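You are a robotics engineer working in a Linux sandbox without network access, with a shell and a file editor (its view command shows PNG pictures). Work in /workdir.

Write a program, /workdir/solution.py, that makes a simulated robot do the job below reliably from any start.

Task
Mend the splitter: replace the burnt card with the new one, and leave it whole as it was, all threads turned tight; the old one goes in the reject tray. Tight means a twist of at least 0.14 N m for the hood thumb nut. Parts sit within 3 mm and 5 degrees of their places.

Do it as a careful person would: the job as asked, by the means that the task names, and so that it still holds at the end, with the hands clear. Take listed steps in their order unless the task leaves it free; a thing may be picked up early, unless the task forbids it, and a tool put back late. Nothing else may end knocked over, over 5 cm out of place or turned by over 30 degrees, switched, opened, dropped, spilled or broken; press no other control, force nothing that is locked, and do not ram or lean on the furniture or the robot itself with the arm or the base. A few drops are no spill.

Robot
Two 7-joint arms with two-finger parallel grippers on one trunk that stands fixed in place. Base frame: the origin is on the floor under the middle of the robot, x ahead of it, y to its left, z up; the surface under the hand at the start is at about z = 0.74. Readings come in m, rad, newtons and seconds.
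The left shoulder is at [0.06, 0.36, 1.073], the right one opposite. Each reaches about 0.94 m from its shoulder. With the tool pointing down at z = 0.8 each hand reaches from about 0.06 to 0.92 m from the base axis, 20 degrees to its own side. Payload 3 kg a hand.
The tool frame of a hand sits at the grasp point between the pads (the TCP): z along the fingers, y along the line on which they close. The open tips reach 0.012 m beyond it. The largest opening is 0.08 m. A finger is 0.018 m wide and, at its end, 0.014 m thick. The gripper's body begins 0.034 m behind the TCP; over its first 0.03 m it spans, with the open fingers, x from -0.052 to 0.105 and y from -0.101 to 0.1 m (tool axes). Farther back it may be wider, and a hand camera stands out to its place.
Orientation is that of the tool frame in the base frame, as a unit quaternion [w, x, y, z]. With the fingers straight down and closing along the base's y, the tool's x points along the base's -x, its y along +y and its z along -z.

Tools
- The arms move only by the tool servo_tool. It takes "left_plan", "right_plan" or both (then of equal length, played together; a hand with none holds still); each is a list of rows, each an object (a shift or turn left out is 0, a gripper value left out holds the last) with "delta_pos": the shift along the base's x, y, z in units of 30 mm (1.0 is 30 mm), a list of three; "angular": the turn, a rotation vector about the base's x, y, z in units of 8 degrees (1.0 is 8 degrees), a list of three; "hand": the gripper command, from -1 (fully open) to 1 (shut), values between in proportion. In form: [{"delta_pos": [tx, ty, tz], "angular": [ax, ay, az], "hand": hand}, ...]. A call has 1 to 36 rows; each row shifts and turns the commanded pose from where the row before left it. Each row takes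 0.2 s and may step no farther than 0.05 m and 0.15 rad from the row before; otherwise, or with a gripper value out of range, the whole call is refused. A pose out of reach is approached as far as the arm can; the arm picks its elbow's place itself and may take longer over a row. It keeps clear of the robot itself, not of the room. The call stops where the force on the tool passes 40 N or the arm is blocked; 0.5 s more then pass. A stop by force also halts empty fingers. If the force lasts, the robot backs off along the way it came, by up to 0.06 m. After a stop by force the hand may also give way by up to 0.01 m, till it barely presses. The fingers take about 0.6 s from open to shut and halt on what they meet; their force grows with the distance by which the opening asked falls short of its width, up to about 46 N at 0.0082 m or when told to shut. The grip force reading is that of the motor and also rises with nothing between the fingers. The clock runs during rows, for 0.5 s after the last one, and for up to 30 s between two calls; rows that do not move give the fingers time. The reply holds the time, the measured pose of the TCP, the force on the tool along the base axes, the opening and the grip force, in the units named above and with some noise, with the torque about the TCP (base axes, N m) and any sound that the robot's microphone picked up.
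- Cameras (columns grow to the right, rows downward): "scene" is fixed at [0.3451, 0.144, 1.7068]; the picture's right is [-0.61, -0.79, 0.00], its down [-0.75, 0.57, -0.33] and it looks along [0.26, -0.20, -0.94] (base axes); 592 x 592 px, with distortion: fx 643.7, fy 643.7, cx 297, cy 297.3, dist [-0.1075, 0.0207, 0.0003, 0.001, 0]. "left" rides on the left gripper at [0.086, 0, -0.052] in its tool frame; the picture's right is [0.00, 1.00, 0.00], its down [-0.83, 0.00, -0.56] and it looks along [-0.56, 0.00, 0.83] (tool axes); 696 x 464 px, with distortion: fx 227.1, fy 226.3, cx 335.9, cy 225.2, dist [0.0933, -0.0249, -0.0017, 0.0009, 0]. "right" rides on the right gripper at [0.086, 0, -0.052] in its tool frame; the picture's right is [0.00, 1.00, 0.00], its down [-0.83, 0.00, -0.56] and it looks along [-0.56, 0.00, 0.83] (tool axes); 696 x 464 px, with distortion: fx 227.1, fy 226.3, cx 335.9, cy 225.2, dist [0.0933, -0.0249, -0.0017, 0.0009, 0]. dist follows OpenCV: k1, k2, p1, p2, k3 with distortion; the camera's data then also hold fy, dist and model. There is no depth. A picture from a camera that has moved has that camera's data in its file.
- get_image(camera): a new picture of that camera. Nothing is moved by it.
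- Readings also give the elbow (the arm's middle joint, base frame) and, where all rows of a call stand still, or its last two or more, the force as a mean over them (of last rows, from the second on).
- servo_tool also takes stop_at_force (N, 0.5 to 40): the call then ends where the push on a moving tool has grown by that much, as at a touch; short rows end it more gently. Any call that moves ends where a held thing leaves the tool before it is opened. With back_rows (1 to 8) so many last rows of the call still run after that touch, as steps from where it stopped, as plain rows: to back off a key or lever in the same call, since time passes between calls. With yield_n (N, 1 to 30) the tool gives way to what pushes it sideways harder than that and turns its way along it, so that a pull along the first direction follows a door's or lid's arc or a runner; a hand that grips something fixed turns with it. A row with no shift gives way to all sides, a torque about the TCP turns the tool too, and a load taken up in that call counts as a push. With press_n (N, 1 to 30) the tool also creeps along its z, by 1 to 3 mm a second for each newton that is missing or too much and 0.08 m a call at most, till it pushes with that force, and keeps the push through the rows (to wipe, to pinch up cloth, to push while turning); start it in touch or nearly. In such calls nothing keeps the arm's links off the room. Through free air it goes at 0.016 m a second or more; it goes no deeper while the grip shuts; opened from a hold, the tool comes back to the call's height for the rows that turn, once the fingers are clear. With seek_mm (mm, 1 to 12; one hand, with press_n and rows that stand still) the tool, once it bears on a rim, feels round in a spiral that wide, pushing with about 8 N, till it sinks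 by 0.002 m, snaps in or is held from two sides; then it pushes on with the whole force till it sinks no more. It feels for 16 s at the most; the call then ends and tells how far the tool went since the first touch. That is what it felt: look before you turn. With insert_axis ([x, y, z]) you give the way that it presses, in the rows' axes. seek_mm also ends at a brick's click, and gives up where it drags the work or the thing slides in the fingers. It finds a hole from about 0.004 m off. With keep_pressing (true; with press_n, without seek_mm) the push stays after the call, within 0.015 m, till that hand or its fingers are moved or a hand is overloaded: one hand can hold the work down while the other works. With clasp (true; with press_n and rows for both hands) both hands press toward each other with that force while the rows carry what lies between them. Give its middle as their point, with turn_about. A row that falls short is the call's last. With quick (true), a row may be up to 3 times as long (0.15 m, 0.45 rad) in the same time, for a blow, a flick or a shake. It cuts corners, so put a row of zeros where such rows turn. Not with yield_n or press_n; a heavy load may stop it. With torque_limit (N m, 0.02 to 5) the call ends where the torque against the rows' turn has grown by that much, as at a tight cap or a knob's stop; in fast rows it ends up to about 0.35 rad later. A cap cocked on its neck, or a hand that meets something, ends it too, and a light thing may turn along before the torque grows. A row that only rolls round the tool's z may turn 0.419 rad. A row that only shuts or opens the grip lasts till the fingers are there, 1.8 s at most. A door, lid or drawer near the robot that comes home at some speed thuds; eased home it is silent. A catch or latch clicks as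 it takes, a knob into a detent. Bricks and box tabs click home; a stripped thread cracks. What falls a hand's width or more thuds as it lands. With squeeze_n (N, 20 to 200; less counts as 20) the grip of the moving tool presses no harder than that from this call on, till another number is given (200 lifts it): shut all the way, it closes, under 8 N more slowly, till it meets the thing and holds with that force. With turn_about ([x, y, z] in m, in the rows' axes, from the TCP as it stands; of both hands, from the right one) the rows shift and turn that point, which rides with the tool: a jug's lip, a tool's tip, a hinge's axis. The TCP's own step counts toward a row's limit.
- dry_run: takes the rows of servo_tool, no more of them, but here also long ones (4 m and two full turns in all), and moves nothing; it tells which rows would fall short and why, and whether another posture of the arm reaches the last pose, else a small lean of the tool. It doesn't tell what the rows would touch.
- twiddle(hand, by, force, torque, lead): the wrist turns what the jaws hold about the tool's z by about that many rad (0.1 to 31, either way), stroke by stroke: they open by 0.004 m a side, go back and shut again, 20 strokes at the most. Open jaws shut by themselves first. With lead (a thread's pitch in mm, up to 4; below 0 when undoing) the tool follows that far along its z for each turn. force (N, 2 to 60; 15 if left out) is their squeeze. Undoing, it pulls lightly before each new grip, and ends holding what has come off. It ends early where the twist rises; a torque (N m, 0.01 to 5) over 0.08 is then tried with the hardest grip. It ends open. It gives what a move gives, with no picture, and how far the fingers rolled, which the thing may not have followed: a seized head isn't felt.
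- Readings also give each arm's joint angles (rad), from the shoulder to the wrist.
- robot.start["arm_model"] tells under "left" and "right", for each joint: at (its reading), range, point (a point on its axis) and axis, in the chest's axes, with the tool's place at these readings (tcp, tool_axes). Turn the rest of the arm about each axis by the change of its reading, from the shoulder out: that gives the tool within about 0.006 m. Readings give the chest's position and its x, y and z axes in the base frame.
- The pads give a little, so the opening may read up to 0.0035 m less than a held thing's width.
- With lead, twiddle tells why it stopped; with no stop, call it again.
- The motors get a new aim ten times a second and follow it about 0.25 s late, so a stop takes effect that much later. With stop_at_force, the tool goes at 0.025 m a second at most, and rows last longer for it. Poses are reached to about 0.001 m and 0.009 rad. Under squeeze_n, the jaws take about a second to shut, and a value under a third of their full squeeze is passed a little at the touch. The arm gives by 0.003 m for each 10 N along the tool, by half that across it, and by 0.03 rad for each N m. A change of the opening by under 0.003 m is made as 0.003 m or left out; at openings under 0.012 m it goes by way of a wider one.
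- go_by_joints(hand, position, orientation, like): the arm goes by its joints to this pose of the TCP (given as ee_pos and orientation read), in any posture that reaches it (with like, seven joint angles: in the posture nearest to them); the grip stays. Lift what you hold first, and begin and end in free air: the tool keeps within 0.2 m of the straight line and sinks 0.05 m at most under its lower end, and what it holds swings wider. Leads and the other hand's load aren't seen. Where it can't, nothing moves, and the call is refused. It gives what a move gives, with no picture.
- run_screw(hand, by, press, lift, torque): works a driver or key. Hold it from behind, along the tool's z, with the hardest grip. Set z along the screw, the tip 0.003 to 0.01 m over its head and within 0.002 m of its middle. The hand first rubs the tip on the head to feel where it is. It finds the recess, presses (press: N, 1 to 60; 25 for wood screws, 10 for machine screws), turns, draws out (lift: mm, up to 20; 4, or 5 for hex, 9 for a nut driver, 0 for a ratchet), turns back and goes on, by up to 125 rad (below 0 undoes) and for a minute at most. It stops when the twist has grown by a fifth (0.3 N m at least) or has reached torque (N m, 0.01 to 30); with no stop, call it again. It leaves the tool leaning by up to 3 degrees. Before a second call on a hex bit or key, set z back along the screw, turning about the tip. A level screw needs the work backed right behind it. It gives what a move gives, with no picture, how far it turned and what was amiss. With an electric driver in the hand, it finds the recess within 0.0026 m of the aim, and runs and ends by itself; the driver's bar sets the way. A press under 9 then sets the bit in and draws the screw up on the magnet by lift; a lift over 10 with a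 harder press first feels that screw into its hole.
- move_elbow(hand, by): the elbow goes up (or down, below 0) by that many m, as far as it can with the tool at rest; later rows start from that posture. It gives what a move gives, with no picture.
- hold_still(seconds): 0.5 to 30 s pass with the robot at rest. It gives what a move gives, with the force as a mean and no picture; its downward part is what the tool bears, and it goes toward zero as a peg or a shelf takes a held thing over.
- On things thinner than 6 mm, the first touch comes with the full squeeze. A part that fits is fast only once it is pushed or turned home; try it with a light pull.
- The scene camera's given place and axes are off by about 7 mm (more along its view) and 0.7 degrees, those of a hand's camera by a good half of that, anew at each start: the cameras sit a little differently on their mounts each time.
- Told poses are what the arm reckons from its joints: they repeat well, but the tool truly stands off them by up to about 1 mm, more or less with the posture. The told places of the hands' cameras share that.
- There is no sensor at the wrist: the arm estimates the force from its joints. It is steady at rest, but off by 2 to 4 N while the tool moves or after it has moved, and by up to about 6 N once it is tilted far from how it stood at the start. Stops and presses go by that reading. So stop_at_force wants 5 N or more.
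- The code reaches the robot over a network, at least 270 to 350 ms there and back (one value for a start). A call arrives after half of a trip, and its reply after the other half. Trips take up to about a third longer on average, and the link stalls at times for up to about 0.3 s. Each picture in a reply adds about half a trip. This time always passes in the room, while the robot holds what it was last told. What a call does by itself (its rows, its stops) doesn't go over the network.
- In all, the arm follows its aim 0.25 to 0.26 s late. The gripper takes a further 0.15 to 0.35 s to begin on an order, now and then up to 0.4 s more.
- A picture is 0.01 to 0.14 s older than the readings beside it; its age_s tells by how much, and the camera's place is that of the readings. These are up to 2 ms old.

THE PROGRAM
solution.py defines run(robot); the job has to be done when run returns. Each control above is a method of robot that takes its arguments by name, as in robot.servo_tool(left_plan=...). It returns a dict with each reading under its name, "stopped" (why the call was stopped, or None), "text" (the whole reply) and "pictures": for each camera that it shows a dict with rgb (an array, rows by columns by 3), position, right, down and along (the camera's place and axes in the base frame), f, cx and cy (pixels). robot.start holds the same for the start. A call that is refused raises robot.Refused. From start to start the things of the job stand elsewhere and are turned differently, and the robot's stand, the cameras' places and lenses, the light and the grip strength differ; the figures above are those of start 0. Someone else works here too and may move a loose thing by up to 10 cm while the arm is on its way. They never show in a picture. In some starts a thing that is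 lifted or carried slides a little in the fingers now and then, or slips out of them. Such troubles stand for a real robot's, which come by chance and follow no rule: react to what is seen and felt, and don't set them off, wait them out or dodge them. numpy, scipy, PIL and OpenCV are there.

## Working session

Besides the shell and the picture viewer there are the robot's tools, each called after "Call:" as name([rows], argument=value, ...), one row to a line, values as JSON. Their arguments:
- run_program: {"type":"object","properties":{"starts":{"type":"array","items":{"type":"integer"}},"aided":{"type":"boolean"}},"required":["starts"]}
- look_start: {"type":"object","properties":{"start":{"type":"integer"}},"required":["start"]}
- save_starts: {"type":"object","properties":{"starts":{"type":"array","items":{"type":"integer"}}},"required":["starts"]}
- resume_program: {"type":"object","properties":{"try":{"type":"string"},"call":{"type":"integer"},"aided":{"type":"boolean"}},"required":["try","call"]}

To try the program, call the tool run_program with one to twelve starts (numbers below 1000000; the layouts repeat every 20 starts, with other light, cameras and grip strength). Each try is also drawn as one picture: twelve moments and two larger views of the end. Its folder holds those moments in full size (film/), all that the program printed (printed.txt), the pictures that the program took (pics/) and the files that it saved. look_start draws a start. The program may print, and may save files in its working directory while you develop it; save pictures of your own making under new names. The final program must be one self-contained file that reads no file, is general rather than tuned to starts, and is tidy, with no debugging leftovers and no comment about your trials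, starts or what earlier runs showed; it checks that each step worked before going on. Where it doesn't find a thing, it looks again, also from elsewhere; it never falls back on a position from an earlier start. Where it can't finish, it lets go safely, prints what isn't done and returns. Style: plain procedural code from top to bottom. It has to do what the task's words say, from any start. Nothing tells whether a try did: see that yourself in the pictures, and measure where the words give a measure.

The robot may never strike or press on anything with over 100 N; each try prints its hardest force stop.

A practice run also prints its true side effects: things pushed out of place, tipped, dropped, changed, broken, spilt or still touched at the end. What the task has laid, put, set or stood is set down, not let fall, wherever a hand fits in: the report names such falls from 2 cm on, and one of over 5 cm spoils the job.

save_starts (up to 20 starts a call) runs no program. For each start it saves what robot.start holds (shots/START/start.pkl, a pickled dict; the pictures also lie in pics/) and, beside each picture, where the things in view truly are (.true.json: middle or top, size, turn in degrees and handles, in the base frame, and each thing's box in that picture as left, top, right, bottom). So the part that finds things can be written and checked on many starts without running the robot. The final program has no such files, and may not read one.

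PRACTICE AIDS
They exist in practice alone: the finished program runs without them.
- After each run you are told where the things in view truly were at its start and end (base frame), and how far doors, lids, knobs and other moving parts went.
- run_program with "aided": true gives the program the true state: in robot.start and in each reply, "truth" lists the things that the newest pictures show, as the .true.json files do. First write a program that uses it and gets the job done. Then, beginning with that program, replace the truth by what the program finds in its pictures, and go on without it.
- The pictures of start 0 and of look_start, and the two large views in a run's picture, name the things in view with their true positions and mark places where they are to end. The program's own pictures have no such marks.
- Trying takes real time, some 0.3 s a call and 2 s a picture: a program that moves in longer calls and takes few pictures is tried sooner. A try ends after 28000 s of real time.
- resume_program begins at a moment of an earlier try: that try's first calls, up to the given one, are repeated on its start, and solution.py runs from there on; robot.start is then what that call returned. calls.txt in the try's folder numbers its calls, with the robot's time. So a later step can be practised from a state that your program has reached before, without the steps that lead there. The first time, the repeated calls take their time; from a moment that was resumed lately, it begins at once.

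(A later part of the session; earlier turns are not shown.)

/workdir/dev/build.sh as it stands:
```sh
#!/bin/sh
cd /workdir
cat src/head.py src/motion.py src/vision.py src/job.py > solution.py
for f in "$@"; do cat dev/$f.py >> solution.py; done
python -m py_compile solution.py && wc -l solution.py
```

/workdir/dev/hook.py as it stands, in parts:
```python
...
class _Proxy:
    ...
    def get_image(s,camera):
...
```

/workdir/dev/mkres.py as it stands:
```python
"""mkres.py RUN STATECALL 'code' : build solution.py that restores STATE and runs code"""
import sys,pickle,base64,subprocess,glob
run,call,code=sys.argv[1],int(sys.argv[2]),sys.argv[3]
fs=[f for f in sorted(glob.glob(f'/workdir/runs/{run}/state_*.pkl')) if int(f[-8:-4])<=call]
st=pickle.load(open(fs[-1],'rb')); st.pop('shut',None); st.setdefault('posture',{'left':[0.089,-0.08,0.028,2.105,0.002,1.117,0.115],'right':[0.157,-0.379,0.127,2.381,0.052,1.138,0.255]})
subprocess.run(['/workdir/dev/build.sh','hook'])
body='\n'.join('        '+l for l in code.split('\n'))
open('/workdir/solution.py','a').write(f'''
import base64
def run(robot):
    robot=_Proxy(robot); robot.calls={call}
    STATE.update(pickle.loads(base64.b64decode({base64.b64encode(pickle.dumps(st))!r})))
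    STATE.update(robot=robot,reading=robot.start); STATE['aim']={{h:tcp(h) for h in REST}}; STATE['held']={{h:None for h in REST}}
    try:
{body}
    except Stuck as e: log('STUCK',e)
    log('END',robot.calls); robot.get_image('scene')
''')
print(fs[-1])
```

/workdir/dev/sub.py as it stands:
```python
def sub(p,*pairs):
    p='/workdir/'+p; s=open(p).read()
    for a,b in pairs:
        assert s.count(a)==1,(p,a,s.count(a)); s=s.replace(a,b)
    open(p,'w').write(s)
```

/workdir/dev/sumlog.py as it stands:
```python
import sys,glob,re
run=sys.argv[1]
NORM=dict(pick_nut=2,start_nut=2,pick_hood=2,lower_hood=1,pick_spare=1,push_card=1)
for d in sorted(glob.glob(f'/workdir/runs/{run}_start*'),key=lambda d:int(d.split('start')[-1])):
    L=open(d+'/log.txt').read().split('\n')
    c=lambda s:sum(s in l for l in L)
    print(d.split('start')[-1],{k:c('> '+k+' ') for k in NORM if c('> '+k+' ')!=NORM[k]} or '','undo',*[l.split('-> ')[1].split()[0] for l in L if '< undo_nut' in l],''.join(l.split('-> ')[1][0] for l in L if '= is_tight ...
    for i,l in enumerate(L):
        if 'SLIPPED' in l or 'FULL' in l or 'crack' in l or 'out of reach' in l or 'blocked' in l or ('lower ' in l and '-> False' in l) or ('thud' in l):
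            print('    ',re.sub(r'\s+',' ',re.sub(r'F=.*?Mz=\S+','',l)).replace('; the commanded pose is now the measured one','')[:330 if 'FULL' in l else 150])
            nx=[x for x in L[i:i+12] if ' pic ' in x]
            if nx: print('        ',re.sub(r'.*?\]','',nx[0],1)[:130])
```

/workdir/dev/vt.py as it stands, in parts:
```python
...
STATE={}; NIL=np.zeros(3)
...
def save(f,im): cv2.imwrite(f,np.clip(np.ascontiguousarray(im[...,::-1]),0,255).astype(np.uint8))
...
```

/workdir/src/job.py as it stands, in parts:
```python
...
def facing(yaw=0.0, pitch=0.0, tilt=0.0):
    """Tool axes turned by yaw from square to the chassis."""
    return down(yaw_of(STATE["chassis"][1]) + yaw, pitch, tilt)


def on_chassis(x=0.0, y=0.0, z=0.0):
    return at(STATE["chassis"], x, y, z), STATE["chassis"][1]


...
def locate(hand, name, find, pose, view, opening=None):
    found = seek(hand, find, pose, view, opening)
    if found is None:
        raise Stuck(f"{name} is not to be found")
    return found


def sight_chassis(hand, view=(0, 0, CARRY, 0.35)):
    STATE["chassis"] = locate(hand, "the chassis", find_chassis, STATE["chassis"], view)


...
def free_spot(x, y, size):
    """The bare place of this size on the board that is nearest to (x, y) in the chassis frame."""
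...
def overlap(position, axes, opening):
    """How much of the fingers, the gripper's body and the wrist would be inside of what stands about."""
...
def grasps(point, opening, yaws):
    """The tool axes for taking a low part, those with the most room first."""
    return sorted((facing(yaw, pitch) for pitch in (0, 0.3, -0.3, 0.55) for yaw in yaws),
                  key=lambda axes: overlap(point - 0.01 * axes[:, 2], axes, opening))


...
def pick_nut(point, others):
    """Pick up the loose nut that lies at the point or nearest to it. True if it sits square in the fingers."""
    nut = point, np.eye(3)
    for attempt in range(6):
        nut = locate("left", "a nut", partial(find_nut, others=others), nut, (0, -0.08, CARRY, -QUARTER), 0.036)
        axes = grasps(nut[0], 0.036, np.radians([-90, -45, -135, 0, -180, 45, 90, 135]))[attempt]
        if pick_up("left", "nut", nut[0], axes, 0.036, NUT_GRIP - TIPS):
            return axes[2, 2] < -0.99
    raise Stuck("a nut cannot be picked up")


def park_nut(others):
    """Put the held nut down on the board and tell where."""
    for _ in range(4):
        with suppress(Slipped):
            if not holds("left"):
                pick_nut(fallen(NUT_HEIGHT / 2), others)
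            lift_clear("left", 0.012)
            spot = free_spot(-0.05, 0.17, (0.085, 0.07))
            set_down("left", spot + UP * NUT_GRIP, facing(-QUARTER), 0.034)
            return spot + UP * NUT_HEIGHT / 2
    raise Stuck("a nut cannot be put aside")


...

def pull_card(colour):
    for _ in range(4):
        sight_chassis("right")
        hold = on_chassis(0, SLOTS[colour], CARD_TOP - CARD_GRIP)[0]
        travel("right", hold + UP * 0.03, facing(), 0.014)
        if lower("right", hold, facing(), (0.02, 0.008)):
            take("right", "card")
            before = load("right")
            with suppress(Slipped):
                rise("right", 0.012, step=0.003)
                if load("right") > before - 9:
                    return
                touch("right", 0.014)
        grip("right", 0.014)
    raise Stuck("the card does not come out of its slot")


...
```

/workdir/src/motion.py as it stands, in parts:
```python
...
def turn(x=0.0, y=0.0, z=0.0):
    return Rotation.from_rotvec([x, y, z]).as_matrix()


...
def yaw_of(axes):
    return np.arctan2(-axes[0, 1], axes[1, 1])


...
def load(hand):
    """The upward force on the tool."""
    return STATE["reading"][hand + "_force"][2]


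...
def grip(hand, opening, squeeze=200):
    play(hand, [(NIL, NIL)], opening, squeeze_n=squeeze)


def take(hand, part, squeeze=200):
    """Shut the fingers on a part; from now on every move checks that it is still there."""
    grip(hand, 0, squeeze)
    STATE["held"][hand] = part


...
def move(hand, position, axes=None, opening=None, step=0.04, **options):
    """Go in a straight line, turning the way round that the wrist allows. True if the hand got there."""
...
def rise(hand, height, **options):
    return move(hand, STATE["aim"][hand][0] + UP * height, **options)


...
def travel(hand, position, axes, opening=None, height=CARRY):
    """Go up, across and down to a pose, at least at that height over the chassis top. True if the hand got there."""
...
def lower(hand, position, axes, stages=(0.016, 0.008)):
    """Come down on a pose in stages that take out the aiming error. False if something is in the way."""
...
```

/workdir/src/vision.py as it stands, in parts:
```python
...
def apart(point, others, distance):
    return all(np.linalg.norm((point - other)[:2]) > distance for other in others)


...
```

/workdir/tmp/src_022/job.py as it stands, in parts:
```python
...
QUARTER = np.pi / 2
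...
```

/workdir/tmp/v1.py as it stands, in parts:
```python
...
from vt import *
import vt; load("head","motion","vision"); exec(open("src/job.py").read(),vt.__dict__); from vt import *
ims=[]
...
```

```bash
cd /workdir && cat solution.py | head -12
```

```text
import numpy as np
def run(robot):
    print("\n".join(l for l in robot.start["text"].splitlines() if not l.startswith(("left","chest"))))
    r=robot.get_image(camera="right")
    for t in r["truth"]:
        if "centre" in t and "card" in t["name"]: print(t["name"],t["centre"],t["yaw"],t["tilt"])
    from PIL import Image
    Image.fromarray(r["pictures"]["right"]["rgb"]).save("diag.png")
```

Call:
resume_program(try="051_start214", call=223, aided=true)

```text
start 214: the program ran to its end; ended at 429 s after 1 calls; force stops 1, the hardest at 40 N; side effects: vs burnt is still touched; picture: runs/056_start214/film.png
truly, at the start (base frame, m): card hood middle [0.665, 0.07, 0.821], turned -90.0 degrees; card middle [0.63, -0.093, 0.777], turned -90.0 degrees; hood thumb nut middle [0.665, 0.126, 0.852], turned -90.0 degrees; hood thumb nut middle [0.665, 0.014, 0.852], turned -90.0 degrees; reject tray top [0.683, -0.168, 0.755], turned 16.0 degrees; reject tray middle [0.683, -0.168, 0.762], turned 16.0 degrees; splitter chassis middle [0.663, 0.07, 0.802], turned -90.0 degrees; repair board middle [0.675, 0.07, 0.751], turned -90.0 degrees
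truly, at the end (base frame, m): card hood middle [0.686, 0.305, 0.777], turned -90.0 degrees; card middle [0.666, 0.097, 0.819], turned -90.0 degrees; card middle [0.631, -0.093, 0.777], turned -90.0 degrees; card middle [0.666, 0.037, 0.819], turned -90.0 degrees; hood thumb nut middle [0.616, 0.235, 0.756], turned 100.0 degrees; hood thumb nut middle [0.617, 0.285, 0.756], turned 104.0 degrees; burnt card middle [0.666, 0.065, 0.818], turned -90.0 degrees; reject tray top [0.684, -0.168, 0.755], turned 16.0 degrees; splitter chassis middle [0.664, 0.07, 0.802], turned -90.0 degrees; repair board middle [0.676, 0.07, 0.751], turned -90.0 degrees; splitter leaflet middle [0.901, 0.033, 0.873], turned -91.0 degrees; reject tray middle [0.684, -0.168, 0.762], turned 16.0 degrees
time: 428.4
right_ee_pos: [0.6658, 0.0676, 0.8387]
right_orientation: [-0.003, 0.002, 1.0, 0.0]
right_force: [-1.3, -1.5, -0.2]
right_mean force: [0.33, -0.02, 1.9]
right_moment: [-0.1, 0.01, 0.08]
right_grip_width: 0.0007
right_grasp_force: 47.4
right_joint angles: [0.492, 0.895, 0.168, 1.318, -0.157, 0.946, 0.695]
right_elbow: [0.3162, -0.207, 1.2073]
right joints allow a turn about the tool's z of: [1.745, -4.712]
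heard: pop
stops so far: 1, the hardest at 40 N
stopped in row 1 (right hand): the force on the tool passed its limit at 40 N (the readings are from after the stop); the commanded pose is now the measured one
card hood [0.686, 0.305, 0.777] -90.0 0
card [0.666, 0.097, 0.819] -90.0 0
card [0.631, -0.093, 0.777] -90.0 0
card [0.666, 0.037, 0.819] -90.0 0
burnt card [0.666, 0.065, 0.818] -90.0 0
```

```bash
cd /workdir && python - <<'E'
import glob,re,collections
n=0;ev=collections.Counter()
for f in sorted(glob.glob('runs/0*_start*/log.txt')):
    L=open(f).read().split('\n')
    for i,l in enumerate(L):
        if 'FULL' in l:
            ctx=[x.split('>')[1].split()[0] for x in L[:i] if re.match(r'\s*[\d.]+\s+> ',x)]
            nx=[x for x in L[i+1:i+4] if ' = ' in x or ' < ' in x]
            print(f.split('/')[1],ctx[-1:] ,re.sub(r'\s+',' ',nx[0])[:110] if nx else '', 'pop' if 'pop' in l else '')
        if '> pull_card' in l:
            n+=1
            j=i
            while j<len(L) and '< pull_card' not in L[j]: j+=1
            seq=''.join('G' if '= grip' in x else 'P' if 'pop' in x and 'FULL' not in x else '' for x in L[i:j])
            ev[seq]+=1
print(n,ev)
E
```

```text
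022_start104 ['park_nut']  213.5 = touch left 0.0400 -> True l p=[555.9 288.7 763.3]r[ -0. -0.1 -90.2] F=[-0.6, 0.8, -0.8] Mz=-0.13 w=0. 
022_start105 ['start_nut']  639.6 = grip left -> None l p=[615.1 126.3 862. ]r[ 0.1 -0.1 -25.2] F=[-1.8, 2.6, 1.0] Mz=0.19 w=0.0189 g=48. 
023_start124 ['free_spot']  343.3 = touch left 0.0400 -> True l p=[556.1 325.2 763. ]r[ -0.3 -0.3 -90.2] F=[0.1, 1.3, 1.3] Mz=0.12 w=0.01 
024_start102 ['pick_up']  722.8 < pick_up -> None l p=[577.4 401.5 815.3]r[ -0.1 0.3 117.3] F=[-0.2, 0.3, 1.6] Mz=0.17 w=0.0567 g=0.4 
026_start102 ['survey']  
036_start155 ['aim_card']  517.1 = grip right 0.0140 -> None r p=[615. 119.4 837.8]r[ 0. -0.2 0.1] F=[-2.3, 0.3, -0.9] Mz=-0.07 w=0.0138 
038_start148 ['pick_up']  572.3 = touch right 0.0350 -> True r p=[615. 102.7 809.6]r[ 13.5 13.4 -89.7] F=[-0.9, -0.9, 0.3] Mz=-0.13 w=0 
052_start219 ['pick_hood']  387.9 = touch left 0.0500 -> True l p=[635.5 355. 813.7]r[ 0.1 -0.1 -89.8] F=[-0.4, 0.0, 0.4] Mz=0.08 w=0.055 
73 Counter({'GP': 62, 'PG': 10, 'G': 1})
```

```bash
cd /workdir && cat > tmp/exp214.txt <<'E'
def show(tag):
    r=robot.r.get_image(camera='right'); o=[]
    for t in r['truth']:
        if 'centre' in t and t['name'] in('burnt card','card','splitter chassis') and t['centre'][1]>0: o.append(f"{t['name'][:5]}{[round(c*1000) for c in t['centre']]}y{t['yaw']}t{t['tilt']}")
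    print(tag,_st('right'),*o)
show('start')
STATE['held']['right']='card'
p,ax=tcp('right')
for dy in (0.004,0.006,0.0,-0.003):
    move('right',p+[0,dy,0],step=0.002); show(f'dy{dy}')
move('right',p+[0,0.002,0],step=0.002)
for tilt in (0.06,-0.06,0.12,-0.12):
    move('right',p+[0,0.002,0.005],turn(x=tilt)@ax); show(f'tilt{tilt}')
for pitch in (0.08,-0.08,0.16,-0.16):
    move('right',p+[0,0.002,0.006],turn(y=pitch)@ax); show(f'pitch{pitch}')
move('right',p+[0,0.002,0.012],ax); show('up')
E
python dev/mkres.py 052_start214 223 "$(cat tmp/exp214.txt)"
```

```text
1296 solution.py
/workdir/runs/052_start214/state_0217.pkl
```

Call:
resume_program(try="051_start214", call=223, aided=true)

```text
start 214: the program ran to its end; ended at 454 s after 29 calls; force stops 1, the hardest at 40 N; side effects: vs burnt is still touched; picture: runs/057_start214/film.png
truly, at the start (base frame, m): card hood middle [0.665, 0.07, 0.821], turned -90.0 degrees; card middle [0.63, -0.093, 0.777], turned -90.0 degrees; hood thumb nut middle [0.665, 0.126, 0.852], turned -90.0 degrees; hood thumb nut middle [0.665, 0.014, 0.852], turned -90.0 degrees; reject tray top [0.683, -0.168, 0.755], turned 16.0 degrees; reject tray middle [0.683, -0.168, 0.762], turned 16.0 degrees; splitter chassis middle [0.663, 0.07, 0.802], turned -90.0 degrees; repair board middle [0.675, 0.07, 0.751], turned -90.0 degrees
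truly, at the end (base frame, m): card hood middle [0.687, 0.305, 0.777], turned -90.0 degrees; card middle [0.665, 0.098, 0.819], turned -91.0 degrees; card middle [0.631, -0.092, 0.777], turned -90.0 degrees; card middle [0.664, 0.038, 0.819], turned -91.0 degrees; hood thumb nut middle [0.616, 0.235, 0.756], turned 100.0 degrees; hood thumb nut middle [0.617, 0.285, 0.756], turned 104.0 degrees; burnt card middle [0.665, 0.066, 0.819], turned -91.0 degrees; reject tray top [0.684, -0.168, 0.755], turned 16.0 degrees; splitter chassis middle [0.663, 0.071, 0.802], turned -91.0 degrees; repair board middle [0.676, 0.07, 0.751], turned -90.0 degrees; splitter leaflet middle [0.901, 0.033, 0.873], turned -91.0 degrees; reject tray middle [0.684, -0.168, 0.762], turned 16.0 degrees
t[666, 65, 818]y-90.0t0 split[664, 70, 802]y-90.0t0
dy0.006 r p=[665.9  67.9 838.7]r[-0.2  0.3 -0.3] F=[-6.8, -14.2, 2.9] Mz=0.13 w=0.0007 g=46.5 card[666, 97, 819]y-90.0t0 card[666, 37, 819]y-90.0t0 burnt[666, 65, 818]y-90.0t0 split[664, 70, 802]y-90.0t0
dy0.0 r p=[665.9  67.9 838.7]r[-0.2  0.3 -0.3] F=[0.3, 0.2, -0.9] Mz=0.09 w=0.0007 g=47.4 card[666, 97, 819]y-90.0t0 card[666, 37, 819]y-90.0t0 burnt[666, 65, 818]y-90.0t0 split[664, 70, 802]y-90.0t0
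dy-0.003 r p=[665.9  67.8 838.7]r[ 0.   0.3 -0.2] F=[1.4, 5.3, -1.0] Mz=0.07 w=0.0007 g=46.9 card[666, 97, 819]y-90.0t0 card[666, 37, 819]y-90.0t0 burnt[666, 65, 818]y-90.0t0 split[664, 70, 802]y-90.0t0
tilt0.06 r p=[665.9  67.6 838.7]r[ 2.4  0.3 -0.2] F=[0.9, -3.2, -8.0] Mz=0.07 w=0.001 g=47.2 card[666, 97, 819]y-90.0t0 card[666, 37, 819]y-90.0t0 burnt[666, 65, 818]y-90.0t0 split[664, 70, 802]y-90.0t0
tilt-0.06 r p=[666.2  68.3 838.9]r[-3.6  0.5 -0.2] F=[0.8, -2.7, -6.9] Mz=0.12 w=0.001 g=47.3 card[666, 97, 819]y-90.0t0 card[666, 37, 819]y-90.0t0 burnt[666, 65, 819]y-90.0t0 split[664, 70, 802]y-90.0t0
tilt0.12 r p=[665.7  67.4 839. ]r[ 5.5  0.2 -0.2] F=[2.5, -5.9, -9.7] Mz=-0.03 w=0.0014 g=47.0 card[666, 97, 819]y-90.0t0 card[666, 37, 819]y-90.0t0 burnt[666, 65, 819]y-90.0t0 split[664, 70, 802]y-90.0t0
tilt-0.12 r p=[665.9  68.6 839.1]r[-6.3  0.6 -0.2] F=[2.3, -3.3, -8.3] Mz=0.05 w=0.0014 g=46.6 card[666, 97, 819]y-90.0t0 card[666, 37, 819]y-90.0t0 burnt[666, 65, 819]y-90.0t0 split[664, 70, 802]y-90.0t0
pitch0.08 r p=[666.   68.3 839.5]r[-0.2  4.4 -0.3] F=[1.2, -4.5, -8.6] Mz=-0.01 w=0.0007 g=46.7 card[666, 97, 819]y-91.0t0 card[665, 37, 819]y-91.0t0 burnt[665, 65, 819]y-91.0t0 split[664, 70, 802]y-91.0t0
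pitch-0.08 r p=[665.2  68.3 839.8]r[-0.2 -3.1 -0.5] F=[2.9, -3.0, -7.3] Mz=0.1 w=0.0007 g=47.0 card[666, 98, 819]y-91.0t0 card[665, 38, 819]y-91.0t0 burnt[665, 65, 819]y-91.0t0 split[664, 70, 802]y-91.0t0
pitch0.16 r p=[665.7  68.4 840.6]r[-0.3  8.9 -0.6] F=[0.8, -4.0, -7.4] Mz=-0.01 w=0.0007 g=47.0 card[665, 98, 819]y-91.0t0 card[665, 38, 819]y-91.0t0 burnt[665, 65, 819]y-91.0t0 split[663, 70, 802]y-91.0t0
pitch-0.16 r p=[664.3  68.5 841.3]r[-0.2 -7.5 -0.6] F=[1.3, -2.7, -5.3] Mz=-0.12 w=0.0007 g=47.4 card[665, 98, 819]y-91.0t0 card[665, 38, 819]y-91.0t0 burnt[665, 66, 819]y-91.0t0 split[663, 71, 802]y-91.0t0
up r p=[665.2  68.4 841.9]r[-0.5  0.1 -0.3] F=[3.0, -3.8, -14.2] Mz=-0.37 w=0.0007 g=46.9 card[665, 98, 819]y-91.0t0 card[664, 38, 819]y-91.0t0 burnt[665, 66, 819]y-91.0t0 split[663, 71, 802]y-91.0t0
```

```bash
cd /workdir && cat > tmp/exp214b.txt <<'E'
def show(tag):
    r=robot.r.get_image(camera='right'); o=[]
    for t in r['truth']:
        if 'centre' in t and t['name'] in('burnt card','card','splitter chassis') and t['centre'][1]>0: o.append(f"{t['name'][:5]}{[round(c*1000) for c in t['centre']]}")
    print(tag,*o)
p,ax=tcp('right')
def ev():
    t=STATE['reading']['text']; return ('S' if 'passed its limit' in t else '')+('P' if 'pop' in t else '')+('N' if 'snap' in t else '')
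rng=np.random.default_rng(1)
for mode in 'CBA':
  for off in (0.0,0.001,-0.001,0.002,-0.002,0.003,-0.003):
    out=[]
    for k in range(4):
        move('right',p+[rng.normal(0,0.001),off+rng.normal(0,0.0002),0],turn(*rng.normal(0,0.003,3))@ax,step=0.004)
        t0=STATE['reading']['time']
        if mode=='A': grip('right',0); e=ev()
        if mode=='B': grip('right',0,20); e=ev()+f"{STATE['reading']['right_grasp_force']:.0f}"; grip('right',0); e+='/'+ev()
        if mode=='C': grip('right',0.0006); e=ev()+f"{STATE['reading']['right_grasp_force']:.0f}"; grip('right',0); e+='/'+ev()
        out.append(f"{e}:{STATE['reading']['right_force'][1]:.0f},{STATE['reading']['right_grasp_force']:.0f}")
        grip('right',0.014)
    print(mode,off,*out)
  show(mode)
E
python dev/mkres.py 052_start214 222 "$(cat tmp/exp214b.txt)"
```

```text
1296 solution.py
/workdir/runs/052_start214/state_0217.pkl
```

Call:
resume_program(try="051_start214", call=222, aided=true)

```text
start 214: the program ran to its end; ended at 821 s after 312 calls; force stops 0; side effects: none; picture: runs/058_start214/film.png
truly, at the start (base frame, m): card hood middle [0.665, 0.07, 0.821], turned -90.0 degrees; card middle [0.63, -0.093, 0.777], turned -90.0 degrees; hood thumb nut middle [0.665, 0.126, 0.852], turned -90.0 degrees; hood thumb nut middle [0.665, 0.014, 0.852], turned -90.0 degrees; reject tray top [0.683, -0.168, 0.755], turned 16.0 degrees; reject tray middle [0.683, -0.168, 0.762], turned 16.0 degrees; splitter chassis middle [0.663, 0.07, 0.802], turned -90.0 degrees; repair board middle [0.675, 0.07, 0.751], turned -90.0 degrees
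truly, at the end (base frame, m): card hood middle [0.687, 0.305, 0.777], turned -90.0 degrees; card middle [0.666, 0.096, 0.819], turned -90.0 degrees; card middle [0.631, -0.093, 0.777], turned -90.0 degrees; card middle [0.666, 0.036, 0.819], turned -90.0 degrees; hood thumb nut middle [0.616, 0.235, 0.756], turned 100.0 degrees; hood thumb nut middle [0.617, 0.285, 0.756], turned 104.0 degrees; burnt card middle [0.666, 0.066, 0.82], turned -90.0 degrees; reject tray top [0.684, -0.168, 0.755], turned 16.0 degrees; splitter chassis middle [0.664, 0.069, 0.802], turned -90.0 degrees; repair board middle [0.676, 0.07, 0.751], turned -90.0 degrees; splitter leaflet middle [0.901, 0.033, 0.873], turned -91.0 degrees; reject tray middle [0.684, -0.168, 0.762], turned 16.0 degrees
C 0.0 47/:1,47 47/:1,47 47/:2,47 47/:3,46
C 0.001 47/:-0,47 47/:-1,47 47/:0,47 47/:-1,48
C -0.001 P47/:2,47 P47/:2,47 P47/:2,47 P47/:2,48
C 0.002 47/:-5,47 47/:-3,47 47/:-2,47 47/:-4,47
C -0.002 47/:4,47 47/:4,46 46/:4,47 P47/:4,47
C 0.003 46/:-7,47 47/:-7,47 47/:-6,47 47/:-6,47
C -0.003 P47/N:6,47 47/:5,47 P47/:3,47 P47/:3,47
C card[666, 96, 819] card[666, 36, 819] burnt[666, 66, 820] split[664, 69, 802]
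B 0.0 47/:-2,47 46/:-1,47 46/:1,48 47/:1,47
B 0.001 47/:-1,47 47/:-1,47 47/:-1,48 47/:-2,47
B -0.001 37/:2,37 46/:2,47 47/:1,46 47/:1,47
B 0.002 48/:-3,47 37/:-3,37 46/:-1,45 47/:-3,47
B -0.002 47/:3,47 47/:3,47 47/:3,47 47/:4,47
B 0.003 47/:-5,46 47/:-5,47 48/:-5,47 47/:-3,47
B -0.003 47/:5,46 47/:4,47 47/:4,47 47/:4,47
B card[666, 96, 819] card[666, 36, 819] burnt[666, 66, 820] split[664, 69, 802]
A 0.0 :-1,47 :-1,47 :-0,47 :-0,47
A 0.001 :-1,47 :-2,47 :-2,47 :0,47
A -0.001 :2,47 :2,47 :2,48 :1,47
A 0.002 :-2,47 :-3,47 :-3,47 :-4,47
A -0.002 :3,47 :3,46 :5,47 :2,47
A 0.003 :-4,47 :-4,47 :-3,47 :-3,48
A -0.003 :6,47 :5,47 :5,47 :6,46
A card[666, 96, 819] card[666, 36, 819] burnt[666, 66, 820] split[664, 69, 802]
```

```bash
cd /workdir && cat > tmp/exp214b.txt <<'E'
def show(tag):
    r=robot.r.get_image(camera='right'); o=[]
    for t in r['truth']:
        if 'centre' in t and t['name'] in('burnt card','card','splitter chassis') and t['centre'][1]>0: o.append(f"{t['name'][:5]}{[round(c*1000) for c in t['centre']]}")
    print(tag,*o)
p,ax=tcp('right')
def ev():
    t=STATE['reading']['text']; return ('S' if 'passed its limit' in t else '')+('P' if 'pop' in t else '')+('N' if 'snap' in t else '')
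def seated(): return STATE['sounds'].rfind('snap')>=STATE['sounds'].rfind('pop')
STATE['sounds']=''
rng=np.random.default_rng(2)
for off in (0.002,0.003,0.0015,0.001,0.0005,0.0,-0.0005,-0.001):
  for mode in 'AB':
    out=[]
    for k in range(5):
        move('right',p+[rng.normal(0,0.001),off+0.002,0.0],step=0.004)
        move('right',p+[rng.normal(0,0.001),off,0],turn(*rng.normal(0,0.003,3))@ax,step=0.004)
        y=tcp('right')[0][1]; s=seated()
        grip('right',0,200 if mode=='A' else 20); e=ev()
        out.append(f"{'' if s else '!'}{y*1000:.1f}{e}")
        if not seated():
            move('right',p*[1,0,1]+[0,0.0698,-0.008],step=0.002); move('right',p*[1,0,1]+[0,0.0698,-0.002],step=0.003)
        grip('right',0.014)
    print(mode,off,*out)
show('end')
E
python dev/mkres.py 052_start214 222 "$(cat tmp/exp214b.txt)"
```

```text
1296 solution.py
/workdir/runs/052_start214/state_0217.pkl
```

Call:
resume_program(try="051_start214", call=222, aided=true)

```text
start 214: the program ran to its end; ended at 885 s after 352 calls; force stops 0; side effects: none; picture: runs/059_start214/film.png
truly, at the start (base frame, m): card hood middle [0.665, 0.07, 0.821], turned -90.0 degrees; card middle [0.63, -0.093, 0.777], turned -90.0 degrees; hood thumb nut middle [0.665, 0.126, 0.852], turned -90.0 degrees; hood thumb nut middle [0.665, 0.014, 0.852], turned -90.0 degrees; reject tray top [0.683, -0.168, 0.755], turned 16.0 degrees; reject tray middle [0.683, -0.168, 0.762], turned 16.0 degrees; splitter chassis middle [0.663, 0.07, 0.802], turned -90.0 degrees; repair board middle [0.675, 0.07, 0.751], turned -90.0 degrees
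truly, at the end (base frame, m): card hood middle [0.687, 0.306, 0.777], turned -90.0 degrees; card middle [0.667, 0.098, 0.819], turned -91.0 degrees; card middle [0.631, -0.092, 0.777], turned -90.0 degrees; card middle [0.666, 0.038, 0.819], turned -91.0 degrees; hood thumb nut middle [0.616, 0.236, 0.756], turned 100.0 degrees; hood thumb nut middle [0.617, 0.286, 0.756], turned 104.0 degrees; burnt card middle [0.667, 0.066, 0.819], turned -88.0 degrees; reject tray top [0.684, -0.167, 0.755], turned 16.0 degrees; splitter chassis middle [0.665, 0.07, 0.802], turned -91.0 degrees; repair board middle [0.676, 0.071, 0.751], turned -90.0 degrees; splitter leaflet middle [0.901, 0.033, 0.873], turned -91.0 degrees; reject tray middle [0.684, -0.167, 0.762], turned 16.0 degrees
A 0.002 71.9 72.2 71.9 71.7 72.0
B 0.002 72.4P 71.6 72.0 71.7 72.0
A 0.003 72.8 72.9 72.7 72.7 73.1
B 0.003 73.4 72.9 72.8 72.9 72.9
A 0.0015 71.7 71.7 71.5 71.3 71.3
B 0.0015 71.4 71.8 71.2 71.7 71.5
A 0.001 70.4 70.4 71.6 71.2 71.3
B 0.001 70.8 70.7 71.3 70.8 71.3
A 0.0005 70.3 71.0 70.1 70.1 70.5
B 0.0005 70.0 70.6 70.2 70.4 70.0
A 0.0 70.0 69.8P 70.0 70.0 69.8
B 0.0 70.3 69.9 69.3 70.0 69.9
A -0.0005 69.2P 69.6 69.7 69.5P 69.3
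B -0.0005 69.4P 70.0 69.6 69.5P 70.2
A -0.001 69.1P 69.5P 70.1P 69.2P 69.7P
B -0.001 !69.9 69.8P !69.5 70.4P !70.4N
end card[667, 98, 819] card[666, 38, 819] burnt[667, 66, 819] split[665, 70, 802]
```

```bash
cd /workdir && python - <<'E'
import sys; sys.path.insert(0,'dev')
from sub import sub
sub('src/job.py',
('''def pull_card(colour):
    for _ in range(4):
        sight_chassis("right")
        hold = on_chassis(0, SLOTS[colour], CARD_TOP - CARD_GRIP)[0]
        travel("right", hold + UP * 0.03, facing(), 0.014)
        if lower("right", hold, facing(), (0.02, 0.008)):
            take("right", "card")
            before = load("right")
            with suppress(Slipped):
                rise("right", 0.012, step=0.003)
''','''def pull_card(colour):
    """Draw a card out of its slot. The jaws shut a little off its middle, as a knock on its bare face can wedge it."""
    for _ in range(4):
        sight_chassis("right")
        hold = on_chassis(0, SLOTS[colour], CARD_TOP - CARD_GRIP)
        travel("right", at(hold, 0, 0.002, 0.03), facing(), 0.014)
        if lower("right", at(hold, y=0.002), facing(), (0.02, 0.008)):
            take("right", "card")
            with suppress(Slipped):
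                move("right", hold[0])
                before = load("right")
                rise("right", 0.012, step=0.003)
'''))
E
ls runs/051_start219/pics | grep png | tr '\n' ' '; sed -n 296,388p runs/051_start219/calls.txt | awk '{printf "%s:%s%s ",$1,$2,($4=="get_image"?"[PIC]":"")}'
python - <<'E'
from PIL import Image
import glob
fs=sorted(glob.glob('/workdir/runs/051_start219/pics/*.png'))[-9:]
W=Image.new('RGB',(522*3,348*3))
for i,f in enumerate(fs):
    W.paste(Image.open(f).resize((522,348)),((i%3)*522,(i//3)*348))
W.save('/workdir/tmp/a219.png'); print([f[-12:] for f in fs])
E
```

```text
000_left.png 000_right.png 000_scene.png 006_left.png 010_left.png 021_left.png 026_left.png 030_left.png 035_left.png 040_left.png 044_left.png 055_right.png 062_right.png 068_right.png 074_right.png 080_right.png 085_right.png 091_left.png 148_left.png 159_left.png 212_left.png 223_left.png 226_left.png 244_left.png 247_left.png 256_right.png 271_right.png 275_right.png 283_right.png 292_right.png 294_right.png 300_right.png 303_right.png 319_right.png 323_left.png 338_left.png 341_left.png 351_left.png 361_left.png 365_left.png 380_left.png 384_left.png 388_left.png 404_left.png 418_left.png 433_left.png 296:546.8 297:547.2[PIC] 298:548.7 299:550.5 300:551.7 301:554.4 302:556.5 303:560.0 304:562.1 305:563.3 306:563.7[PIC] 307:565.2 308:568.9 309:571.7 310:573.3 311:574.7 312:577.0 313:578.2 314:579.5 315:580.7 316:581.1[PIC] 317:583.4 318:584.6 319:585.0[PIC] 320:586.7 321:588.1 322:590.7 323:592.5 324:594.0 325:597.1 326:598.6 327:599.7 328:601.1 329:602.6 330:604.0 331:606.1 332:607.3 333:608.6 334:608.9[PIC] 335:610.5 336:611.7 337:612.1[PIC] 338:618.5 339:624.4 340:625.8 341:626.1[PIC] 342:627.9 343:629.3 344:631.8 345:633.6 346:635.2 347:636.7 348:638.1 349:639.2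 350:640.6 351:642.1 352:643.6 353:645.2 354:646.5 355:647.8 356:648.1[PIC] 357:653.6 358:655.1 359:657.6 360:659.5 361:661.0 362:662.5 363:663.5 364:665.0 365:666.4 366:668.1 367:669.8 368:674.9 369:676.1 370:676.5[PIC] 371:681.9 372:683.4 373:685.9 374:687.8 375:689.3 376:690.8 377:691.9 378:693.3 379:694.7 380:696.2 381:697.9 382:702.9 383:704.2 384:704.5[PIC] 385:710.8 386:712.0 387:720.0 388:721.4 ['351_left.png', '361_left.png', '365_left.png', '380_left.png', '384_left.png', '388_left.png', '404_left.png', '418_left.png', '433_left.png']
```

View /workdir/tmp/a219.png

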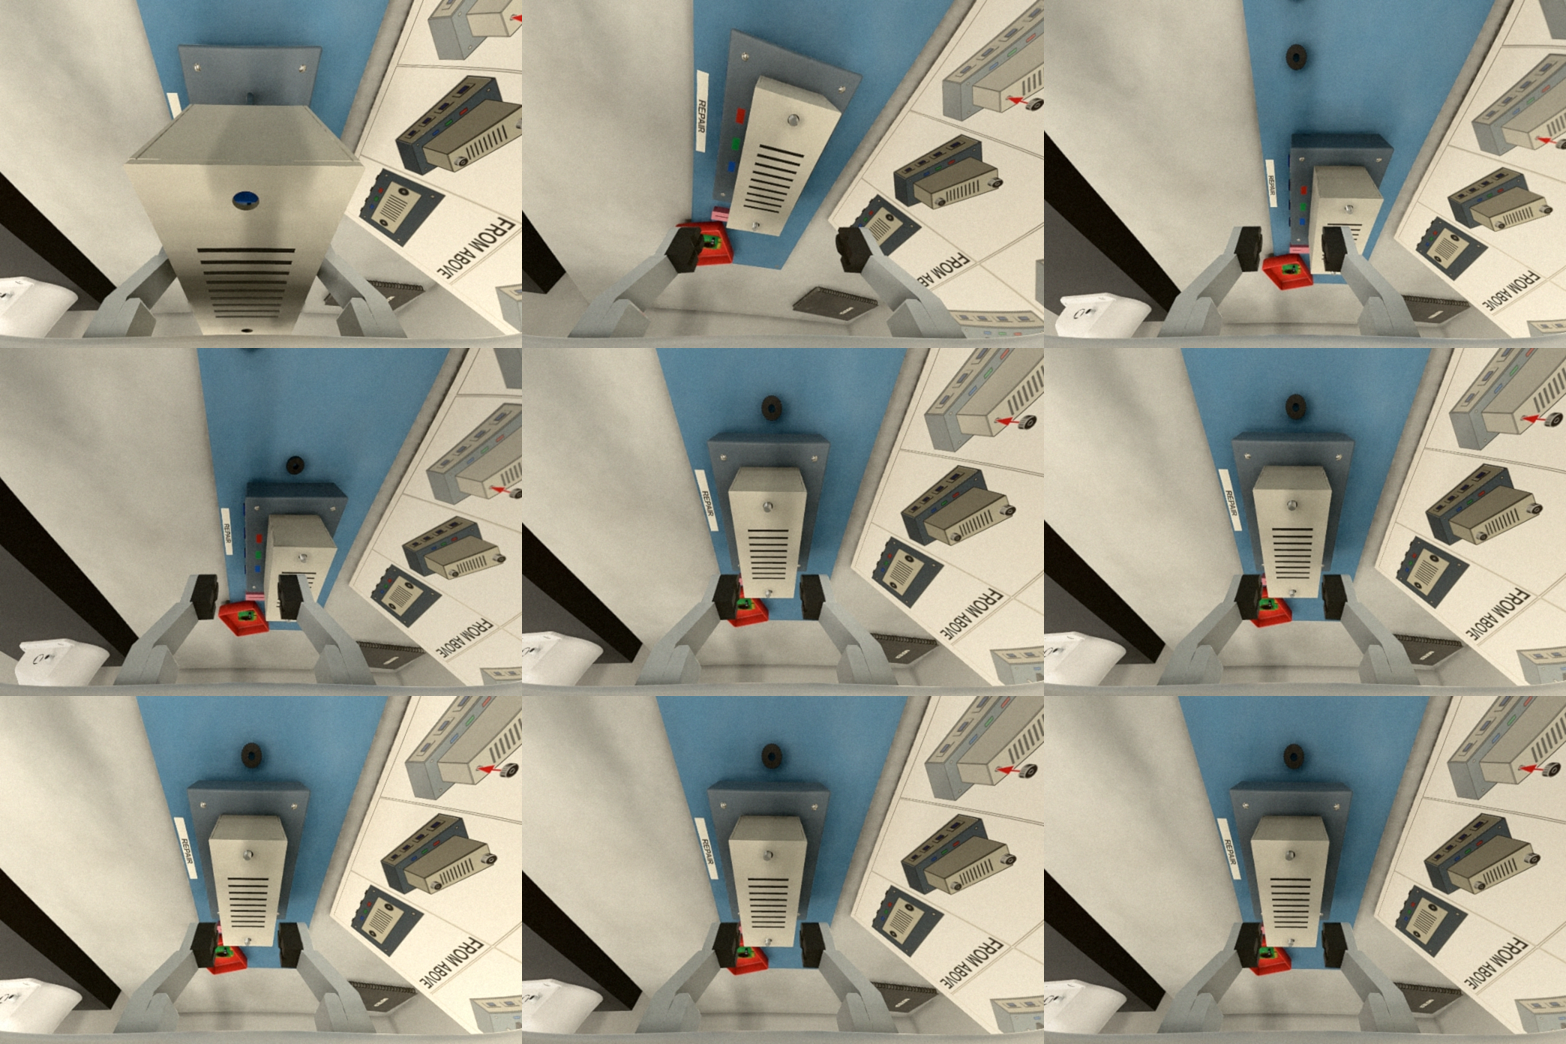

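```bash
cd /workdir && python - <<'E'
import sys; sys.path.insert(0,'dev')
from sub import sub
sub('src/job.py',
('''    nut = point, np.eye(3)
    for attempt in range(6):
        nut = locate("left", "a nut", partial(find_nut, others=others), nut, (0, -0.08, CARRY, -QUARTER), 0.036)
        axes = grasps(nut[0], 0.036, np.radians([-90, -45, -135, 0, -180, 45, 90, 135]))[attempt]
''','''    nut, tried = (point, np.eye(3)), []
    for _ in range(8):
        nut = locate("left", "a nut", partial(find_nut, others=others), nut, (0, -0.08, CARRY, -QUARTER), 0.036)
        attempt = sum(not apart(nut[0], [place], 0.01) for place in tried)
        tried.append(nut[0])
        axes = grasps(nut[0], 0.036, np.radians([-90, -45, -135, 0, -180, 45, 90, 135]))[attempt]
'''),
('for pitch in (0, 0.3, -0.3, 0.55) for yaw','for pitch in (0, 0.3, -0.3, -0.45, 0.55) for yaw'),
('free_spot(-0.05, 0.17, (0.085, 0.07))','free_spot(-0.05, 0.27, (0.085, 0.07))'))
E
python dev/sumlog.py 052; grep -n "pick_nut\|start_nut\|turn_nut\|pic .*nut" runs/052_start212/log.txt | sed -n 5,30p | cut -c1-170
cat > tmp/g.py <<'E'
import sys; sys.path.insert(0,'/workdir/dev')
import vt
vt.load("head","motion","vision","job")
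from vt import *
STATE['chassis']=(np.array([0.615,0.12,0.795]),np.eye(3))
for x,y in((0,0.112),(0,0.1),(-0.05,0.105),(-0.072,0.05),(0.05,0.11),(0,0.125),(0.08,0.2)):
    p=on_chassis(x,y,BOARD+0.005)[0]
    print(x,y,[(round(np.degrees(yaw_of(a))),round(np.arcsin(a[2,0]),2),int(overlap(p-0.01*a[:,2],a,0.036))) for a in grasps(p,0.036,np.radians([-90,-45,-135,0,-180,45,90,135]))[:5]])
E
python tmp/g.py
```

```text
212 {'pick_nut': 4} undo 9 9 TT 07 06
      224.1 SLIPPED l p=[703.5 272.1 940.4]r[ 0.4 0. -38.2] w=0.0 g=33.5 ['heard: thud', 'stopped in row 6 (left hand): the held thing left the tool'] call
          nut[711, 283, 756]y164t0
      257.9 SLIPPED l p=[700. 267.8 936.6]r[ 0. 0.1 -43.7] w=0.0 g=34.3 ['heard: thud', 'stopped in row 6 (left hand): the held thing left the tool'] call 
          nut[713, 276, 756]y-136t0
214  undo 9 9 TT 07 05
219  undo 9 9 TT 12 11
      385.0 FULL ['stopped in row 4 (left hand): the force on the tool passed its limit at 40 N (the readings are from after the stop)']
          hood[635, 356, 777]y-89t0 card[615, 148, 819]y-90t0 card[615, 88, 819]y-90t0 BURNT[615, 118, 819]y-90t0
73: 247.3    < pick_nut -> True l p=[710.7 283.  789.2]r[  0.1  -0.5 -89.7] F=[1.6, -0.2, 0.5] Mz=0.28 w=0.0185 g=43.2
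75: 255.2      pic 18 call 140 left [0.291, 0.4219, 1.2959] nut[734, 300, 957]y-106t1(in l [0.4 0.6 7.7])
78: 257.9    > pick_nut [700.  267.8 756.3] [[715.5  13.6 847.1]] call 141
79: 261.3      pic 19 call 144 left [0.318, 0.428, 1.262] nut[713, 276, 756]y-136t0
87: 281.3    < pick_nut -> True l p=[713.2 275.6 789.9]r[  0.3  -0.1 -89.7] F=[-2.0, 1.4, -0.2] Mz=-0.07 w=0.0189 g=44.5
89: 289.2      pic 20 call 160 left [0.2909, 0.422, 1.2961] nut[734, 300, 957]y-72t0(in l [0.6 0.5 7.4])
96: 309.8    pic 21 call 170 left [0.3332, 0.321, 1.2481] nut[665, 236, 756]y-161t0
112: 416.5      pic 22 call 216 left [0.289, 0.4069, 1.301] hood[716, 70, 821]y-90t0 card[681, -93, 777]y-90t0 nut[736, 299, 961]y-168t0(in l [-1.   0.3  4.4]) chassis[71
119: 436.9    pic 23 call 226 left [0.289, 0.4081, 1.301] nut[666, 284, 756]y102t0
208: 650.5    > pick_nut [664.4 234.4 756.3] [] call 356
217: 674.1    < pick_nut -> True l p=[665.1 235.  789.7]r[  0.   -0.1 -89.8] F=[-0.2, 0.6, 0.8] Mz=0.2 w=0.0185 g=44.4
218: 674.1    > start_nut 0.0560 [0. 0. 0.] call 370
219: 680.9      pic 42 call 374 left [0.3109, 0.272, 1.262] hood[717, 70, 821]y-90t0 nut[715, 70, 897]y-51t0(in l [ 0.2  0.2 10.5])
225: 695.3    < start_nut -> True l p=[715.3 125.9 867.6]r[ -0.3  -0.3 172.4] F=[-0.9, -1.9, -0.4] Mz=0.28 w=0.0185 g=44.2
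247: 804.8    > pick_nut [664.9 284.3 756.4] [[716.  125.3 847.1]] call 425
248: 809.0      pic 43 call 429 left [0.2732, 0.359, 1.321] nut[716, 126, 852]y88t0
256: 828.3    < pick_nut -> True l p=[666.2 283.5 790.1]r[  0.1   0.4 -89.7] F=[1.0, -0.9, 0.9] Mz=0.21 w=0.0189 g=44.1
257: 828.3    > start_nut -0.0560 [0. 0. 0.] call 440
258: 835.1      pic 44 call 444 left [0.3091, 0.2651, 1.2609] nut[716, 69, 899]y-148t0(in l [-0.4  0.2  7.8])
264: 849.8    < start_nut -> True l p=[715.5  13.5 864.9]r[ -0.2   0.3 173.8] F=[-0.5, -2.1, 0.9] Mz=0.03 w=0.0189 g=43.8
286: 968.2  pic 45 call 498 scene  nut[716, 125, 852]y88t0 nut[716, 13, 852]y-10t0
0 0.112 [(-90, np.float64(-0.3), 0), (-90, np.float64(-0.45), 14), (90, np.float64(0.55), 115), (-90, np.float64(0.0), 117), (-45, np.float64(-0.45), 175)]
0 0.1 [(-90, np.float64(-0.45), 14), (-90, np.float64(-0.3), 72), (90, np.float64(0.55), 190), (90, np.float64(0.3), 422), (-90, np.float64(0.0), 701)]
-0.05 0.105 [(-45, np.float64(-0.3), 2), (-45, np.float64(-0.45), 4), (-90, np.float64(-0.45), 11), (-90, np.float64(-0.3), 25), (135, np.float64(0.55), 51)]
-0.072 0.05 [(0, np.float64(-0.3), 0), (0, np.float64(-0.45), 0), (0, np.float64(0.0), 195), (-180, np.float64(0.55), 207), (-180, np.float64(0.3), 594)]
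0.05 0.11 [(-90, np.float64(-0.3), 138), (-90, np.float64(0.0), 150), (90, np.float64(0.55), 196), (-90, np.float64(-0.45), 222), (-135, np.float64(0.0), 236)]
0 0.125 [(-90, np.float64(-0.3), 0), (-90, np.float64(0.0), 14), (-90, np.float64(-0.45), 14), (-45, np.float64(-0.45), 21), (90, np.float64(0.55), 50)]
0.08 0.2 [(0, np.float64(0.0), 0), (0, np.float64(-0.3), 0), (-180, np.float64(0.55), 0), (0, np.float64(-0.45), 15), (-45, np.float64(-0.45), 33)]/workdir/dev/sumlog.py:12: DeprecationWarning: 'count' is passed as positional argument
  if nx: print('        ',re.sub(r'.*?\]','',nx[0],1)[:130])
```

```bash
cd /workdir && python dev/mkres.py 052_start219 322 "fit_nut(STUD_Y,on_chassis(-0.05,0.165,BOARD+NUT_HEIGHT/2)[0],[],9)
fit_nut(-STUD_Y,on_chassis(-0.05,0.215,BOARD+NUT_HEIGHT/2)[0],[stud(STUD_Y,0)],9)
withdraw('left')"
```

```text
1300 solution.py
/workdir/runs/052_start219/state_0319.pkl
```

Call:
resume_program(try="051_start219", call=331, aided=true)

```text
start 219: the program ran to its end; ended at 964 s after 171 calls; force stops 0; side effects: none; picture: runs/060_start219/film.png
truly, at the start (base frame, m): card hood middle [0.615, 0.12, 0.821], turned -90.0 degrees; card middle [0.58, -0.043, 0.777], turned -90.0 degrees; hood thumb nut middle [0.615, 0.176, 0.852], turned -90.0 degrees; hood thumb nut middle [0.615, 0.064, 0.852], turned -90.0 degrees; reject tray top [0.553, -0.129, 0.755], turned 111.0 degrees; splitter chassis middle [0.613, 0.12, 0.802], turned -90.0 degrees; reject tray middle [0.553, -0.129, 0.762], turned 111.0 degrees; splitter leaflet middle [0.852, 0.196, 0.873], turned -88.0 degrees; repair board middle [0.625, 0.12, 0.751], turned -90.0 degrees
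truly, at the end (base frame, m): card hood middle [0.615, 0.121, 0.821], turned -90.0 degrees; hood thumb nut middle [0.615, 0.177, 0.852], turned -21.0 degrees; hood thumb nut middle [0.614, 0.065, 0.852], turned -2.0 degrees; burnt card middle [0.559, -0.129, 0.759], turned -176.0 degrees; reject tray top [0.553, -0.128, 0.755], turned 111.0 degrees; reject tray middle [0.553, -0.128, 0.762], turned 111.0 degrees; splitter chassis middle [0.613, 0.121, 0.802], turned -90.0 degrees; repair board middle [0.625, 0.121, 0.751], turned -90.0 degrees
```

```bash
cd /workdir && grep "pick_up\|park_nut\|pic \|set_down\|nut_gap" runs/060_start219/log.txt | cut -c1-170; python - <<'E'
from PIL import Image
import glob
fs=sorted(glob.glob('/workdir/runs/051_start212/pics/*.png'))
print([f.split('/')[-1][:-4] for f in fs][18:])
E
grep -c . runs/051_start217/calls.txt
```

```text
 608.8      pic 1 call 325 left [0.238, 0.466, 1.3249] hood[615, 120, 821]y-90t0 card[615, 118, 819]y-90t0 nut[617, 232, 756]y106t0 nut[564, 337, 756]y113t0 BURNT[559, -1
 612.1      pic 2 call 328 left [0.2822, 0.443, 1.2968]
 612.1      > pick_up left nut [616.8 233.5 770.6] . 0.0360 0.0015 call 328
 632.5      < pick_up -> True l p=[616.4 236.1 792.1]r[-13.5 -13.7 -89.3] F=[-1.0, -1.0, -1.9] Mz=-0.21 w=0.0187 g=46.4
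 632.5    > park_nut [] call 339
 640.7        pic 3 call 344 left [0.209, 0.44, 1.3519] nut[638, 352, 954]y-164t17(in l [-1.7  1.  10. ])
 654.2      = set_down left 0.0340 -> None l p=[566.7 385.3 788.2]r[  0.1   0.4 -90.5] F=[-1.0, -1.1, 0.1] Mz=-0.19 w=0.0336 g=0.2
 654.2    < park_nut -> [566.5 386.1 756.2] l p=[566.7 385.3 788.2]r[  0.1   0.4 -90.5] F=[-1.0, -1.1, 0.1] Mz=-0.19 w=0.0336 g=0.2
 659.1      pic 4 call 354 left [0.1979, 0.476, 1.345] nut[567, 387, 756]y105t0
 659.1      > pick_up left nut [566.1 386.9 762.2] . 0.0360 0.0015 call 354
 678.7      < pick_up -> True l p=[566.7 387.2 790.1]r[ -0.    0.1 -90.3] F=[-2.1, -0.6, 0.1] Mz=-0.27 w=0.0187 g=47.0
 685.4      pic 5 call 369 left [0.2729, 0.3682, 1.32] nut[617, 122, 899]y-145t0(in l [-1.7 -0.1  7.9])
 809.8    = nut_gap 0.0560 -> 0.0012 l p=[615.4 176.  882.5]r[  0.1   0.  -69.6] F=[-1.0, -0.8, -0.4] Mz=-0.16 w=0.0036 g=0.1
 813.7      pic 6 call 424 left [0.211, 0.4479, 1.3492] hood[616, 121, 821]y-90t0 nut[615, 177, 852]y-21t0 chassis[613, 121, 802]y-90t0 tray[553, -128, 762]y111t0
 813.7      > pick_up left nut [563.9 336.9 762.3] . 0.0360 0.0015 call 424
 833.5      < pick_up -> True l p=[563.7 336.3 790.8]r[ -0.1   0.1 -90.3] F=[-1.7, -0.4, 0.5] Mz=-0.15 w=0.0185 g=47.1
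 840.3      pic 7 call 439 left [0.2699, 0.3571, 1.3241] nut[615, 120, 899]y-137t0(in l [-0.8  0.6  7.9])
 959.2    = nut_gap -0.0560 -> 0.0013 l p=[614.6  65.1 882.6]r[  0.1  -0.1 -69.1] F=[-0.9, -0.4, -1.9] Mz=-0.27 w=0.0031 g=0.1
 963.1  pic 8 call 493 scene  hood[615, 121, 821]y-90t0 nut[614, 65, 852]y-2t0
['147_left', '159_left', '213_left', '230_left', '241_left', '244_left', '262_left', '265_left', '274_right', '289_right', '293_right', '295_right', '302_right', '308_right', '310_right', '331_right', '333_right', '340_right', '346_right', '348_right', '377_left', '379_left', '396_left', '398_left', '436_right', '443_right', '452_right', '454_right', '460_right', '463_right', '478_right', '483_left', '497_left', '500_left', '510_left', '520_left', '523_left', '539_left', '596_left', '612_left']
501
```

```bash
cd /workdir && dev/build.sh hook && sed -i 's/nx\[0\],1)/nx[0],count=1)/' dev/sumlog.py
```

```text
1300 solution.py
```

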